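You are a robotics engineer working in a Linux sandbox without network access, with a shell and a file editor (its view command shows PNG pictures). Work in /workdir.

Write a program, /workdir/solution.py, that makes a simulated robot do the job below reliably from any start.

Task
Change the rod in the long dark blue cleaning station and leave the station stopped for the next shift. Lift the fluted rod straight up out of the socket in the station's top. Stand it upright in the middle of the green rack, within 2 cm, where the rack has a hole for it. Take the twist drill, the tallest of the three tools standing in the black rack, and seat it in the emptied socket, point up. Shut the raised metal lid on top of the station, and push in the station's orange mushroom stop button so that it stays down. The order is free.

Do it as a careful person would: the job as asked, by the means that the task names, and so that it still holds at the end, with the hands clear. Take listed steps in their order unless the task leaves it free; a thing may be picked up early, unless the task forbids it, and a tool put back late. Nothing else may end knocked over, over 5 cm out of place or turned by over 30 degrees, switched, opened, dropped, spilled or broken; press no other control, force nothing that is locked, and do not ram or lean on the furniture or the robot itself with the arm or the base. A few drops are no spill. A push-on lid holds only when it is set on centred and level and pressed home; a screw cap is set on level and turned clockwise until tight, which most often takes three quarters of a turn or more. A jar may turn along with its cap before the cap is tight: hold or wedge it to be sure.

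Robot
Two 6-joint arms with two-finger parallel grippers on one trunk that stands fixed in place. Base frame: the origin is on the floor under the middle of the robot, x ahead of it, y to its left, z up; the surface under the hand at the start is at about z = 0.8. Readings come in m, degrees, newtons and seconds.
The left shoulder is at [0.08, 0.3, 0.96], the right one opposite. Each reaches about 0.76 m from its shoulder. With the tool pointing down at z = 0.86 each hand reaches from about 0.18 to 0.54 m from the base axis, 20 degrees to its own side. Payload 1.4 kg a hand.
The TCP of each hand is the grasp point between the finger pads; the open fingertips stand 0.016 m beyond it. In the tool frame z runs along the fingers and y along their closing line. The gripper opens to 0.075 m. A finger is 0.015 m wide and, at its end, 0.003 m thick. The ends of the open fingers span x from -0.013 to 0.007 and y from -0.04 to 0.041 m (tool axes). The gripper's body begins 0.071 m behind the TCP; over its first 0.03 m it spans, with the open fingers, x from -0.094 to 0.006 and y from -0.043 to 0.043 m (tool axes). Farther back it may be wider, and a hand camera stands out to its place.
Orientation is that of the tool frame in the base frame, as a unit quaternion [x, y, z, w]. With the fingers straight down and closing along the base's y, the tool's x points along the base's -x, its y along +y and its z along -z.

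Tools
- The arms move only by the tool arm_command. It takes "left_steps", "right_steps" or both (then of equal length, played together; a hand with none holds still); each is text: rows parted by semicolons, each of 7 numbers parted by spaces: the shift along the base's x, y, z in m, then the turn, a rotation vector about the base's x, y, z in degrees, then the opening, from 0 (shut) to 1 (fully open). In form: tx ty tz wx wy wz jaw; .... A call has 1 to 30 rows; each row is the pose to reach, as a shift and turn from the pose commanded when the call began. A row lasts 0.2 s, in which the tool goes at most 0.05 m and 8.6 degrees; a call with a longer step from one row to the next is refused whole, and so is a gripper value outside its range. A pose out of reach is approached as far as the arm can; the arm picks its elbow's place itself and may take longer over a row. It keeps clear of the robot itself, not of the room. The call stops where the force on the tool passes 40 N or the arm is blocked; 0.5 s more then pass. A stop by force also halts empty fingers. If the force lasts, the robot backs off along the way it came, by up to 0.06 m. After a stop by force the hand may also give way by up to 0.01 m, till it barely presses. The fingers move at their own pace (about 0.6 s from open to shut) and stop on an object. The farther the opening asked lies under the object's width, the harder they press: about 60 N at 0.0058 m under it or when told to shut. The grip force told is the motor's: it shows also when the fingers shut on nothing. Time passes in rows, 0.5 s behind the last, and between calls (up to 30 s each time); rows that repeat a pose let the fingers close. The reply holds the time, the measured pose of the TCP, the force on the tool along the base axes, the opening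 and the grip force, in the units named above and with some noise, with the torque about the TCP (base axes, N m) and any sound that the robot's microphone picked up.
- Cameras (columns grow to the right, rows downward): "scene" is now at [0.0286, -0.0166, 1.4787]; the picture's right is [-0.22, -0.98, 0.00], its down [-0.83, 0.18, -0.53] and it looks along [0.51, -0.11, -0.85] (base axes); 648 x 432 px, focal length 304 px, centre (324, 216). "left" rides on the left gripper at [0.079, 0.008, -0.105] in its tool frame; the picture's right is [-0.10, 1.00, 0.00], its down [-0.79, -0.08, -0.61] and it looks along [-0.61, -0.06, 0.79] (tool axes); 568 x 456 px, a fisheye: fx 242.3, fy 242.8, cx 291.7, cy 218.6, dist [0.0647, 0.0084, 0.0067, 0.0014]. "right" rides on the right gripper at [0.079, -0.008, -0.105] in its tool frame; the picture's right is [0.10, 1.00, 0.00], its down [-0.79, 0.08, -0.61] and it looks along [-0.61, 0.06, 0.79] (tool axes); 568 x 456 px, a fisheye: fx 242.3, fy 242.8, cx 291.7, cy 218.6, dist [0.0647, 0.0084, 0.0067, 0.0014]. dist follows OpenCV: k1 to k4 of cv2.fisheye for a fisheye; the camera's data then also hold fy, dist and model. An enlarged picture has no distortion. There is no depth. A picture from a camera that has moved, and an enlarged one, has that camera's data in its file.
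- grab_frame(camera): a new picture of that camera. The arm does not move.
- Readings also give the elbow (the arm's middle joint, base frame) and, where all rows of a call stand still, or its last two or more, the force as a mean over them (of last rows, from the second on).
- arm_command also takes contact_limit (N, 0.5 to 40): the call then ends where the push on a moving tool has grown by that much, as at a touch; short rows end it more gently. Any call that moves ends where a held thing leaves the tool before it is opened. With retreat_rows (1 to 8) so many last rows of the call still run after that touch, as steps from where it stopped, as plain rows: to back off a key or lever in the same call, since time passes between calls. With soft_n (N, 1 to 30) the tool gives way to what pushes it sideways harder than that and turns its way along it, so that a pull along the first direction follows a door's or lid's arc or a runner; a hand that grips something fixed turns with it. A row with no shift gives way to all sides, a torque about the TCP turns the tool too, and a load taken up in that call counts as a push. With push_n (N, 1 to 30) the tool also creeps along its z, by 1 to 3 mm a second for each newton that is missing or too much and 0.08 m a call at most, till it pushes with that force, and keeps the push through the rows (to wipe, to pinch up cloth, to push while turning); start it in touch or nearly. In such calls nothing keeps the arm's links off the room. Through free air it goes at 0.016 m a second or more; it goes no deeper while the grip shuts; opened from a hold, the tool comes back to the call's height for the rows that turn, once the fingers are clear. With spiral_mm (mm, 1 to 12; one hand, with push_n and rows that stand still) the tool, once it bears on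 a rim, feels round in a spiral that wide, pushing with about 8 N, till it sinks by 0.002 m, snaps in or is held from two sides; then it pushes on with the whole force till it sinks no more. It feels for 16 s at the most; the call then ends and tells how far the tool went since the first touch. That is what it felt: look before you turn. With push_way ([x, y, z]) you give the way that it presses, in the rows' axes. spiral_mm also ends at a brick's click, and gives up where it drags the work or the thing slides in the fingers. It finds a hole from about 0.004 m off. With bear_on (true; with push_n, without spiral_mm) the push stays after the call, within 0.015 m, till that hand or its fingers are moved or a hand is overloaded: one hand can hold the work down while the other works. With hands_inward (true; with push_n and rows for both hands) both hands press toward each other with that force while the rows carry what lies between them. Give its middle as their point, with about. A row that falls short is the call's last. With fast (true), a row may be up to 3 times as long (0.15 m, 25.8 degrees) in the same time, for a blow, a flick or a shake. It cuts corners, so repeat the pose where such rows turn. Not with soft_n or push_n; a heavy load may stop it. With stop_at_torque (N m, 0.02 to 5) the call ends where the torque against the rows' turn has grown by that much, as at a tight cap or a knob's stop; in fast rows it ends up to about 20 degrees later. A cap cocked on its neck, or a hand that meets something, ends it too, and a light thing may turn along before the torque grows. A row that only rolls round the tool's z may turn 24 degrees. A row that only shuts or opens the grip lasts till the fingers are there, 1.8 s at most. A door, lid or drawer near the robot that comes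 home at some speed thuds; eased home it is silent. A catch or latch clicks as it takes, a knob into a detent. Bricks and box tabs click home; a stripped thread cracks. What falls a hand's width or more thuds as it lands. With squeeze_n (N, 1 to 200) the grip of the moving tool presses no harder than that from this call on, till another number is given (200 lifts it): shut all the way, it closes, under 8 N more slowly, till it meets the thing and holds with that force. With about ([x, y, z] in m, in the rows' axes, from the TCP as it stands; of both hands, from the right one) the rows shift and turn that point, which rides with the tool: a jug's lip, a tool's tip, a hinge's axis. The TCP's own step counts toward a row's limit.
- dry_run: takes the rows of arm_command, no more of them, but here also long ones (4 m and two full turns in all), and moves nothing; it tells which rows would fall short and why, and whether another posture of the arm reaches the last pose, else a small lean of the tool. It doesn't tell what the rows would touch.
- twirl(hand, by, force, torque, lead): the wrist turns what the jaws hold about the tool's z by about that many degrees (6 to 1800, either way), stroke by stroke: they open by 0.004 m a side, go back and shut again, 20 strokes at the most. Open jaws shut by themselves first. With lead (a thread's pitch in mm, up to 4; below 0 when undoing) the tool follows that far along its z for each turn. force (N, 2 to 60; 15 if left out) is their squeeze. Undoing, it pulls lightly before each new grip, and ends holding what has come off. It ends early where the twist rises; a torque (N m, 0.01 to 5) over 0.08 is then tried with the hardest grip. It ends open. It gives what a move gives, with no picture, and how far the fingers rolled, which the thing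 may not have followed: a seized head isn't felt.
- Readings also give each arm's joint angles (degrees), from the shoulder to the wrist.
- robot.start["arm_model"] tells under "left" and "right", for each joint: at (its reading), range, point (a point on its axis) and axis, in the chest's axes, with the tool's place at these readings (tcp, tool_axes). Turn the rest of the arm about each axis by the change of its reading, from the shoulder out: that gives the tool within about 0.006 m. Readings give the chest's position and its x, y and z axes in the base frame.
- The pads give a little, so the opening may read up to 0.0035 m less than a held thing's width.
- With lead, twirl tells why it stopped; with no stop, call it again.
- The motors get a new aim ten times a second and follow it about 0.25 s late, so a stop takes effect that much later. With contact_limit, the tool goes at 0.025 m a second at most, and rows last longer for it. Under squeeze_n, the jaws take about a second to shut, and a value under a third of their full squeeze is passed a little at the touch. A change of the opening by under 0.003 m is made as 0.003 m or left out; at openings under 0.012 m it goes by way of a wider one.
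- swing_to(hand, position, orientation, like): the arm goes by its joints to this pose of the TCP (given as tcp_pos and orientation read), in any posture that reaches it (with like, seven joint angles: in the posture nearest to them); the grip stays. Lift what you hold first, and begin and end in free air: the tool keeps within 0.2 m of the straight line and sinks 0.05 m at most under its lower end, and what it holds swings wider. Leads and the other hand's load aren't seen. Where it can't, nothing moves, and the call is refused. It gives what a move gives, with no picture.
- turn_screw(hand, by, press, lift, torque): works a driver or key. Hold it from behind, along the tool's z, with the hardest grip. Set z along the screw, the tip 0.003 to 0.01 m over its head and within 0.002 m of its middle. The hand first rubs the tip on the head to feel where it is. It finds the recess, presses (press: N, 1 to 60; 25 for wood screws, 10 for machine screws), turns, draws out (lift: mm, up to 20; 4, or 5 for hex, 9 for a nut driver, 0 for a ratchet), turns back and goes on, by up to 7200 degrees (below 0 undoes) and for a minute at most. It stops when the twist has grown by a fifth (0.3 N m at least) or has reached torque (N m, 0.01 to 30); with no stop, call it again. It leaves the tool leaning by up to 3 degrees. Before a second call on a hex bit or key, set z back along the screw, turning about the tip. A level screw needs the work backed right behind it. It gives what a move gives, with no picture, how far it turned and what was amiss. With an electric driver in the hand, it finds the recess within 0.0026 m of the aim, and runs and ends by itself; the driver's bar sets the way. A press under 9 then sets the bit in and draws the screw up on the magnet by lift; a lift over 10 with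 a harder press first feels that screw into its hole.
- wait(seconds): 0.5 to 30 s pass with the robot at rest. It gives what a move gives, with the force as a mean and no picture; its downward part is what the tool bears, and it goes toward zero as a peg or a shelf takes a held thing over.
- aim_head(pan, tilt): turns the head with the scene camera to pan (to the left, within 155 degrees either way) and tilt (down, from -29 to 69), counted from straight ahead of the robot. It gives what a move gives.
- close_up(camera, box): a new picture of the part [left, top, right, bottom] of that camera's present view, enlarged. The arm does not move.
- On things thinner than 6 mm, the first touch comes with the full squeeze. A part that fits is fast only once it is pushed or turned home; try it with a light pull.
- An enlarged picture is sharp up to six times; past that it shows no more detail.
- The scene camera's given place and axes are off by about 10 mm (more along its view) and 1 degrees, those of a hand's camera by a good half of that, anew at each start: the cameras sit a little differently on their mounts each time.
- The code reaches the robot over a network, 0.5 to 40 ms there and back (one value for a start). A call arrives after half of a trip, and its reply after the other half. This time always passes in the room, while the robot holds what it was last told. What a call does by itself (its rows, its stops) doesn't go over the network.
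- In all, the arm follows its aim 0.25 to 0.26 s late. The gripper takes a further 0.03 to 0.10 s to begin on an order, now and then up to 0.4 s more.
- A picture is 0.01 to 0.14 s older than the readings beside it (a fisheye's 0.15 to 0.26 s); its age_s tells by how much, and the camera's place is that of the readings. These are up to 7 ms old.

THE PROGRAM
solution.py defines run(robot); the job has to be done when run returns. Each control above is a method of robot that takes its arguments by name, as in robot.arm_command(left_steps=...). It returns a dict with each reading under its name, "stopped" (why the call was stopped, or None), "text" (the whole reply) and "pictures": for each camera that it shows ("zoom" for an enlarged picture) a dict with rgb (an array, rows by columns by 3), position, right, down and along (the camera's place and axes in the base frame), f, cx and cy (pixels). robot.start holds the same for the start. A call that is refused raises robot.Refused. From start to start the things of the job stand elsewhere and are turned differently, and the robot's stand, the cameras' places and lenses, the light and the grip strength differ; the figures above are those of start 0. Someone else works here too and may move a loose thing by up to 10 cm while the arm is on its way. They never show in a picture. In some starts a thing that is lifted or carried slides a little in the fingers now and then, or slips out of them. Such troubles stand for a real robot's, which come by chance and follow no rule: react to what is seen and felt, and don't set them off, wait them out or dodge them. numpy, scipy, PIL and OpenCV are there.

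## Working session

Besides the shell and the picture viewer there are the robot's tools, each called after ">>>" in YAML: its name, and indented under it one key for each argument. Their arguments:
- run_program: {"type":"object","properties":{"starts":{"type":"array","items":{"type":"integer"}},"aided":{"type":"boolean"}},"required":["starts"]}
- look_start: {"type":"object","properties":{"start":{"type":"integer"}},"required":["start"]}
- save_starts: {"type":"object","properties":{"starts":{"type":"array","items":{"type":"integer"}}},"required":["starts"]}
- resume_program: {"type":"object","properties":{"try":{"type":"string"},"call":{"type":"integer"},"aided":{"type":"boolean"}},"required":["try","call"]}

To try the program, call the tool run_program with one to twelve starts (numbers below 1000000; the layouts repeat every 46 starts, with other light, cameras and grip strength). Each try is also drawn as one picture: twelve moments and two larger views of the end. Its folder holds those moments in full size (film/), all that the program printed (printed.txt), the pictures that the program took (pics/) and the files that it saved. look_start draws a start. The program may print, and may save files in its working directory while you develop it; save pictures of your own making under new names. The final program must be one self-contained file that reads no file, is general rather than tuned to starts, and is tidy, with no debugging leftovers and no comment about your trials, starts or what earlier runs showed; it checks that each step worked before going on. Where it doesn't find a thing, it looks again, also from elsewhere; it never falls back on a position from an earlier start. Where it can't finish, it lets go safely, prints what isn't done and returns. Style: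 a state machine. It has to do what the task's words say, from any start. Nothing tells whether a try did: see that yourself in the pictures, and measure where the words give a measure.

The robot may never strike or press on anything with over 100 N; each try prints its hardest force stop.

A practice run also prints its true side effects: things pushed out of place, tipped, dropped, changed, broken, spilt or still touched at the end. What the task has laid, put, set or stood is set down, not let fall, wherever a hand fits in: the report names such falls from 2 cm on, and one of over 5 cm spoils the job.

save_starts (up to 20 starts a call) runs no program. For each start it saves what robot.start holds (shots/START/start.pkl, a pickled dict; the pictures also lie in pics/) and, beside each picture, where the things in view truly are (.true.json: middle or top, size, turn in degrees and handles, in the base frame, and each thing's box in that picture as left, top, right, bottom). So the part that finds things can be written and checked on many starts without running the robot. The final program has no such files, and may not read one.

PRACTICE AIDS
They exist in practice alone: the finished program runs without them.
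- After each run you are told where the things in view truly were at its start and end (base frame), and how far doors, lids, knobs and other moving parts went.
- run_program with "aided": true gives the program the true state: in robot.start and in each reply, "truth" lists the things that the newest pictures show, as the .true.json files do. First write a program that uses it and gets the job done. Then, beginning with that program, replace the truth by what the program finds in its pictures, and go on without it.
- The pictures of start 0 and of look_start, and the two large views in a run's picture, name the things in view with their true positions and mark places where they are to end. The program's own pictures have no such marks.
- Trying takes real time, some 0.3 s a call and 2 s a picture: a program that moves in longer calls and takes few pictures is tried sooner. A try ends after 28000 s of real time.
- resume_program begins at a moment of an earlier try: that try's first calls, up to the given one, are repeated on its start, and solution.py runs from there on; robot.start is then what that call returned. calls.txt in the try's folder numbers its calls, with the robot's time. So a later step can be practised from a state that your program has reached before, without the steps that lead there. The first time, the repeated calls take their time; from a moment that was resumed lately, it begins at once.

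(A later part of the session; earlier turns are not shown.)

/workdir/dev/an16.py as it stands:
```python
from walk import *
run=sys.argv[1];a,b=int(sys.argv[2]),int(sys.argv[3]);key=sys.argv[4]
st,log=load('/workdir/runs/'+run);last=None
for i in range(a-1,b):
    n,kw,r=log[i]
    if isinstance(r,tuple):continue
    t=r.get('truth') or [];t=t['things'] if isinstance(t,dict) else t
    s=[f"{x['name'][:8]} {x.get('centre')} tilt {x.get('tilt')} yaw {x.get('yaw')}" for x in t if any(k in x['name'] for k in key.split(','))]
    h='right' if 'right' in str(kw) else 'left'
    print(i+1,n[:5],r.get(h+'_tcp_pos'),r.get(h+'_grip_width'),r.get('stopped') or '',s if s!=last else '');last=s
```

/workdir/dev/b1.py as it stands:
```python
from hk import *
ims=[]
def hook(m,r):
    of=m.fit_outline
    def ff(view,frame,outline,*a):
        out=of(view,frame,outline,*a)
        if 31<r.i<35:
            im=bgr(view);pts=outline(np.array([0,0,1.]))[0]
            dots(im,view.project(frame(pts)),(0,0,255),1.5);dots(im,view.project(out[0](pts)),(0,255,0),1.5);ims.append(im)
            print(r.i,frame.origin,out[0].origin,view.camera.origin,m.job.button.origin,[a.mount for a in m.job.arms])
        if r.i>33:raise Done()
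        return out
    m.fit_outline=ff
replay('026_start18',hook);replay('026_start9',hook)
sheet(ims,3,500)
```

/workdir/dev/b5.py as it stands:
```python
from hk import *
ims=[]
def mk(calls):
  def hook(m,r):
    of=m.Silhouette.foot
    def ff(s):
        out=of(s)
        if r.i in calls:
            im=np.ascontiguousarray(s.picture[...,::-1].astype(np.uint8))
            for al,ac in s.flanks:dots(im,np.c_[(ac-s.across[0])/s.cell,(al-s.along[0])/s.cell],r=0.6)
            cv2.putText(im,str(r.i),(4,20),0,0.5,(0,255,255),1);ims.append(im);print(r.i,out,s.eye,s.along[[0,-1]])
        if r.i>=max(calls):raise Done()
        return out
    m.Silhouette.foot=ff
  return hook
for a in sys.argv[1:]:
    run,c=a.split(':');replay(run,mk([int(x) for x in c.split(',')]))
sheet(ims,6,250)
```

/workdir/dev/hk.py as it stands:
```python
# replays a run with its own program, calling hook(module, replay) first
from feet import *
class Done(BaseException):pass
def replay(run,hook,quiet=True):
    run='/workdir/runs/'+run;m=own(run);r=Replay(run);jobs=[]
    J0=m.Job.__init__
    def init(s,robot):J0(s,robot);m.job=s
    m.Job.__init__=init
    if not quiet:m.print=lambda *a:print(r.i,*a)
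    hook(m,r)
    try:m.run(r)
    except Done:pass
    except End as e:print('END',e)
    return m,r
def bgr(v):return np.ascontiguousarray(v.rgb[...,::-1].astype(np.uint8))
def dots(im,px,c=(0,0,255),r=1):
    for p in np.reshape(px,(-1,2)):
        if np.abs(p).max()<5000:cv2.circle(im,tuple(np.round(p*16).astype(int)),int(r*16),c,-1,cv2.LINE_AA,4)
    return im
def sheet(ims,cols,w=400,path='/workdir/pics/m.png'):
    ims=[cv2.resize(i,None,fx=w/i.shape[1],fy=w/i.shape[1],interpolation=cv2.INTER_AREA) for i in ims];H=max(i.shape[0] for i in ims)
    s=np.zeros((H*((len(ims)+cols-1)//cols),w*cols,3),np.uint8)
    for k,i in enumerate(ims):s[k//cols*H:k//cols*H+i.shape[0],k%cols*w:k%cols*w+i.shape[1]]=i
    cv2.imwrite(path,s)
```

```bash
cd /workdir/dev; f(){ grep -E "pick|held|lift|stands|seek|down|seat|pushed|slid|put|piece|plan" ../runs/$1/dbg.txt | cut -c1-100 | sed 's/DBG //' ; }; f 027_start23 | head -60; grep round ../runs/027_start23/dbg.txt | head -8; grep -E "round|disc" ../runs/026_start23/dbg.txt | head -4
```

```text
83 state take_piece
83 plan [9.1 3.4 3.1 2.8 2.5 2.2 0.2 0.8 0.3] 0
91 pick [-1.3 -0.1 -2.3] [1.8 0. ]
92 held 0.0084 [49.4  0.  24.4] [-0.891 -0.    -0.454]
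93 lift [  0.2  -0.6 -17.3]
94 lift [ 0.1 -0.4 -9.4]
95 lift [0.4 0.6 9.3]
96 state set_piece
100 put 5.9 -70
104 slid 0.0 [ 55.8  -3.1 -15.9]
107 slid 0.0 None
107 slid 0.011 None
107 slid 0.022 None
107 slid 0.033 None
107 slid -0.011 None
108 put 11.8 18
111 slid 0.0 None
111 slid 0.011 None
111 slid 0.022 None
111 slid 0.033 None
111 slid -0.011 None
114 slid 0.0 None
114 slid 0.011 None
114 slid 0.022 None
114 slid 0.033 None
114 slid -0.011 None
115 put 11.8 18
118 slid 0.0 None
118 slid 0.011 None
118 slid 0.022 None
118 slid 0.033 None
118 slid -0.011 None
121 slid 0.0 None
121 slid 0.011 None
121 slid 0.022 None
121 slid 0.033 None
121 slid -0.011 None
125 slid 0.0 None
125 slid 0.011 None
125 seek [-4.3  0.4] 10.2 [ 2.8 -0.7]
127 seek [0.2 0.8] 4.8 [ 2.  -0.7]
129 down [-0.4  1.  -2.2]
131 down [-1.5  1.5 -4.7]
131 seat [-1.5  1.5 -4.7]
132 seat [ -0.2   1.3 -11. ]
133 seat [ -1.6   2.7 -17.7]
134 seat [ -0.6   2.1 -21.4]
135 seat [ -0.9   2.1 -26.1]
136 pushed [ -6.9   3.4 -31.8]
140 state find_piece
144 stands [0.3774 0.4623] [np.float64(-2.9), np.float64(1.7)]
145 stands [0.299  0.3918] [np.float64(-5.4), np.float64(10.4)]
146 stands [0.2708 0.25  ] [np.float64(-5.4), np.float64(5.4)]
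147 stands [0.1485 0.1584] [np.float64(-5.3), np.float64(5.1)]
148 stands [0.165 0.165] [np.float64(-5.3), np.float64(5.3)]
149 stands [0.0769 0.0673] [np.float64(-5.1), np.float64(4.9)]
150 stands [0.4815 0.1019] [np.float64(-10.9), np.float64(4.8)]
151 stands [0.1143 0.0667] [np.float64(-4.8), np.float64(5.0)]
154 state take_piece
154 plan [  4.9   3.4   4.3   4.    2.3  -3.9 -10.    0.6  -5.8] -2
18 DBG round 0.036 0.81 [ 3.2  0.6 -0.7]
32 DBG round 0.036 0.54 [-25.9  -9.   15.2]
33 DBG round 0.036 0.28 [-2.  -2.3  1.4]
33 DBG round 0.036 0.08 [-2.2 -8.5 -3.5]
35 DBG round 0.036 0.42 [-45.5   4.6  24.6]
35 DBG round 0.036 0.14 [ 9.1  2.7 -8.1]
37 DBG round 0.036 0.46 [-12.9  -5.8  11.7]
38 DBG round 0.036 0.32 [-1.2 -4.8 -0.4]
18 DBG disc 0.81 0.79
32 DBG disc 0.51 0.44
33 DBG disc 0.12 0.54
33 DBG disc 0.14 0.24
```

```bash
cd /workdir/dev; sed -i 's/if r.i in calls:/if r.i in calls and r.i not in got:\n            got.add(r.i)/; s/^  def hook(m,r):/  def hook(m,r):\n    got=set()/' b5.py; python3 b5.py 027_start16:84 027_start23:104,107,111; cp ../pics/m.png ../pics/m2.png; sed -i "s/^replay.*/replay('027_start23',hook)/; s/31<r.i<35/31<r.i<36/; s/r.i>33/r.i>34/" b1.py; python3 b1.py; python3 - <<'E'
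import cv2,numpy as np
a=cv2.imread('/workdir/pics/m.png')[:500];b=cv2.imread('/workdir/pics/m2.png');cv2.imwrite('/workdir/pics/m.png',np.vstack([a,b]))
E
```

```text
84 [-0.0382  0.0032  0.009 ] [-0.1207  0.0096  0.0309] [-0.011   0.0159]
104 [ 0.0558 -0.0031 -0.0159] [-0.1282  0.0118  0.0368] [-0.011  0.016]
107 None [-0.1117  0.0113  0.156 ] [-0.011  0.016]
111 None [-0.1133  0.0109  0.1561] [-0.011  0.016]
32 [ 0.7605 -0.1682  0.8745] [ 0.7346 -0.1772  0.8897] [ 0.4618 -0.2603  1.0058] [ 0.6815 -0.1722  0.8745] [array([-0.0038,  0.0048, -0.0022]), array([-0.0006,  0.0003,  0.0078])]
33 [ 0.7366 -0.1752  0.8897] [ 0.7345 -0.1775  0.8911] [ 0.4618 -0.2604  1.0059] [ 0.6815 -0.1722  0.8745] [array([-0.0038,  0.0048, -0.0022]), array([-0.0006,  0.0003,  0.0078])]
33 [ 0.7486 -0.1062  0.889 ] [ 0.7465 -0.1148  0.8856] [ 0.4618 -0.2604  1.0059] [ 0.6815 -0.1722  0.8745] [array([-0.0038,  0.0048, -0.0022]), array([-0.0006,  0.0003,  0.0078])]
35 [ 0.7545 -0.1802  0.8745] [ 0.709  -0.1757  0.8991] [ 0.4462 -0.1917  0.986 ] [ 0.6815 -0.1722  0.8745] [array([-0.0038,  0.0048, -0.0022]), array([-0.0006,  0.0003,  0.0078])]
```

View /workdir/pics/m.png

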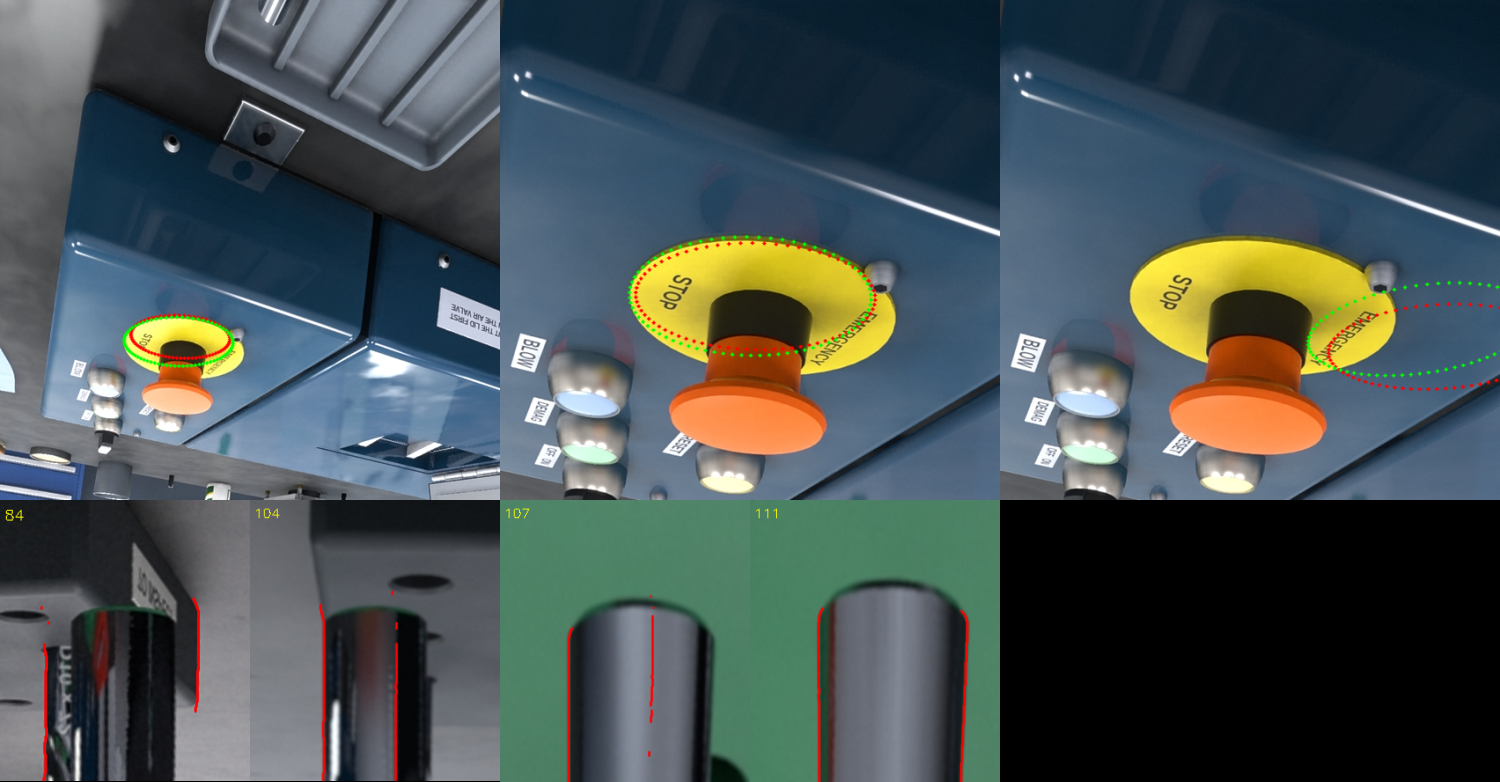

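```bash
cd /workdir/dev; f(){ grep -E "pick|held|lift|stands|seek|down|seat|pushed|slid|put|piece|plan" ../runs/$1/dbg.txt | cut -c1-100 | sed 's/DBG //' ; }; f 027_start17 | awk '/plan/{n++} n==2' | head -75 | tr '\n' '|'; echo;  python3 an16.py 027_start17 135 165 drill | grep -v close | cut -c1-140
```

```text
117 plan [-96.5  -4.8   1.    4.9   3.2  -2.9  -9.    1.6  -4.9] -13|125 pick [ 0.9 -1.6 -0.7] [1.4 0.1]|126 held 0.0082 [68.5  0.8 20.8] [-0.946 -0.002 -0.324]|127 lift [  0.2  -0.5 -25.6]|128 lift [ 2.1  0.1 -9.7]|129 lift [ 2.1 -0.6  2.3]|130 lift [ 2.2 -0.6  7.4]|131 state set_piece|132 put -1.4 0|135 slid 0.0 None|135 slid 0.011 [ -0.7  -0.2 -14.9]|138 slid 0.0 [-3.7  0.3  1.2]|139 put 2.2 0|142 slid 0.0 [ 1.6 -0.1 -0.7]|146 slid 0.0 [-1.4  0.4  1. ]|149 slid 0.0 [ 0.9 -0.3 -0.5]|149 seek [0.9 0.1] 14.3 [-2.  -0.1]|151 seek [-0.7 -1.7] 1.2 [-0.4  0.1]|153 seek [1.1 0.3] 7.6 [-1.1 -0. ]|155 seek [-0.2 -0.1] 5.5 [-0.9 -0.2]|157 down [-0.1  0.1 -0.4]|159 down [ 0.3  0.1 -0.5]|163 slid 0.0 [ 0.7 -0.1 -0.4]|163 seek [-1. -0.] 8.5 [-1.3 -0.1]|165 down [0.4 0.4 2.4]|167 down [ 1.3  0.4 -0.7]|169 down [ 1.6  0.9 -0.9]|173 slid 0.0 [-0.5 -0.4 -0.2]|173 seek [-0.4 -0.1] 5.6 [-0.5  0.3]|175 down [-1.7 -0.3  2.5]|177 down [-0.6  0.1 -1. ]|179 down [-0.4  0.3 -1.1]|183 slid 0.0 [0.3 0.  0.1]|183 seek [1. 0.] 10.0 [-1.4  0. ]|185 down [ 3.3  0.1 -1.1]|187 down [ 6.4  0.3 -0.9]|191 slid 0.0 [-0.4  0.3 -0.6]|191 seek [-0.5  0.7] 10.2 [-1.1 -0.2]|193 seek [-0.6  0. ] 1.0 [-0.5 -0. ]|195 down [-0.2  0.7 -0.8]|197 down [ 0.1  0.8 -1.5]|201 slid 0.0 [-0.  -0.1  0.5]|201 seek [0.5 0.1] 8.4 [-0.6 -0. ]|203 down [ 0.1  0.7 -0.9]|205 down [ 1.   0.4 -1.3]|206 set_piece: the hole of the socket was not found|208 state set_piece|214 put -1.3 0|217 slid 0.0 [0.3 0.  0.1]|220 slid 0.0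 [-1.6  0.1  0.5]|223 slid 0.0 [ 0.7  0.2 -0.7]|223 seek [ 0.9 -0.3] 13.9 [-1.2 -0.2]|225 seek [ 0.5 -0.9] 1.6 [-0.4 -0.3]|227 seek [-0.9  1.6] 2.8 [-0.2 -0.1]|229 seek [-0.3 -0.6] 0.9 [0.1 0.1]|231 down [ 0.6  0.2 -3.1]|231 seat [ 0.6  0.2 -3.1]|232 seat [ 0.7 -0.1 -5.7]|233 seat [ 0.6  0.1 -7.2]|234 seat [  0.9   0.5 -12. ]|235 seat [  0.8   0.6 -17. ]|236 pushed [ -1.8   0.  -19.5]|240 state find_piece|244 stands [0.9898 0.9898] [np.float64(-5.3), np.float64(4.5)]|
136 arm_c [0.7404, 0.0639, 0.981] 0.008  ['carbide  [0.731, 0.066, 0.94] tilt 1 yaw -169.0']
139 arm_c [0.7324, 0.0675, 1.0092] 0.008  ['carbide  [0.723, 0.07, 0.967] tilt 2 yaw -169.0']
140 arm_c [0.7331, 0.0644, 1.024] 0.008  ['carbide  [0.726, 0.069, 0.981] tilt 1 yaw -169.0']
141 arm_c [0.7407, 0.0637, 1.0044] 0.008  ['carbide  [0.733, 0.065, 0.963] tilt 2 yaw -169.0']
143 arm_c [0.7398, 0.062, 0.9708] 0.008  ['carbide  [0.731, 0.067, 0.929] tilt 1 yaw -169.0']
144 arm_c [0.7425, 0.0645, 0.9797] 0.008  ['carbide  [0.733, 0.067, 0.938] tilt 1 yaw -169.0']
147 arm_c [0.7496, 0.0584, 0.9751] 0.008  ['carbide  [0.742, 0.06, 0.933] tilt 3 yaw -169.0']
150 arm_c [0.7485, 0.0572, 0.9617] 0.008  ['carbide  [0.74, 0.06, 0.92] tilt 1 yaw -169.0']
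152 arm_c [0.7503, 0.0585, 0.9682] 0.008  ['carbide  [0.742, 0.06, 0.926] tilt 2 yaw -169.0']
154 arm_c [0.749, 0.0583, 0.966] 0.008  ['carbide  [0.741, 0.06, 0.924] tilt 2 yaw -169.0']
156 arm_c [0.749, 0.0585, 0.9602] 0.008  ['carbide  [0.741, 0.061, 0.919] tilt 1 yaw -169.0']
158 arm_c [0.7492, 0.0585, 0.96] 0.008  
160 arm_c [0.7494, 0.0596, 0.9648] 0.008  ['carbide  [0.741, 0.062, 0.923] tilt 1 yaw -169.0']
161 arm_c [0.7481, 0.0589, 0.9697] 0.008  ['carbide  [0.74, 0.061, 0.928] tilt 2 yaw -169.0']
164 arm_c [0.7492, 0.0591, 0.9601] 0.008  ['carbide  [0.741, 0.061, 0.919] tilt 1 yaw -169.0']
```

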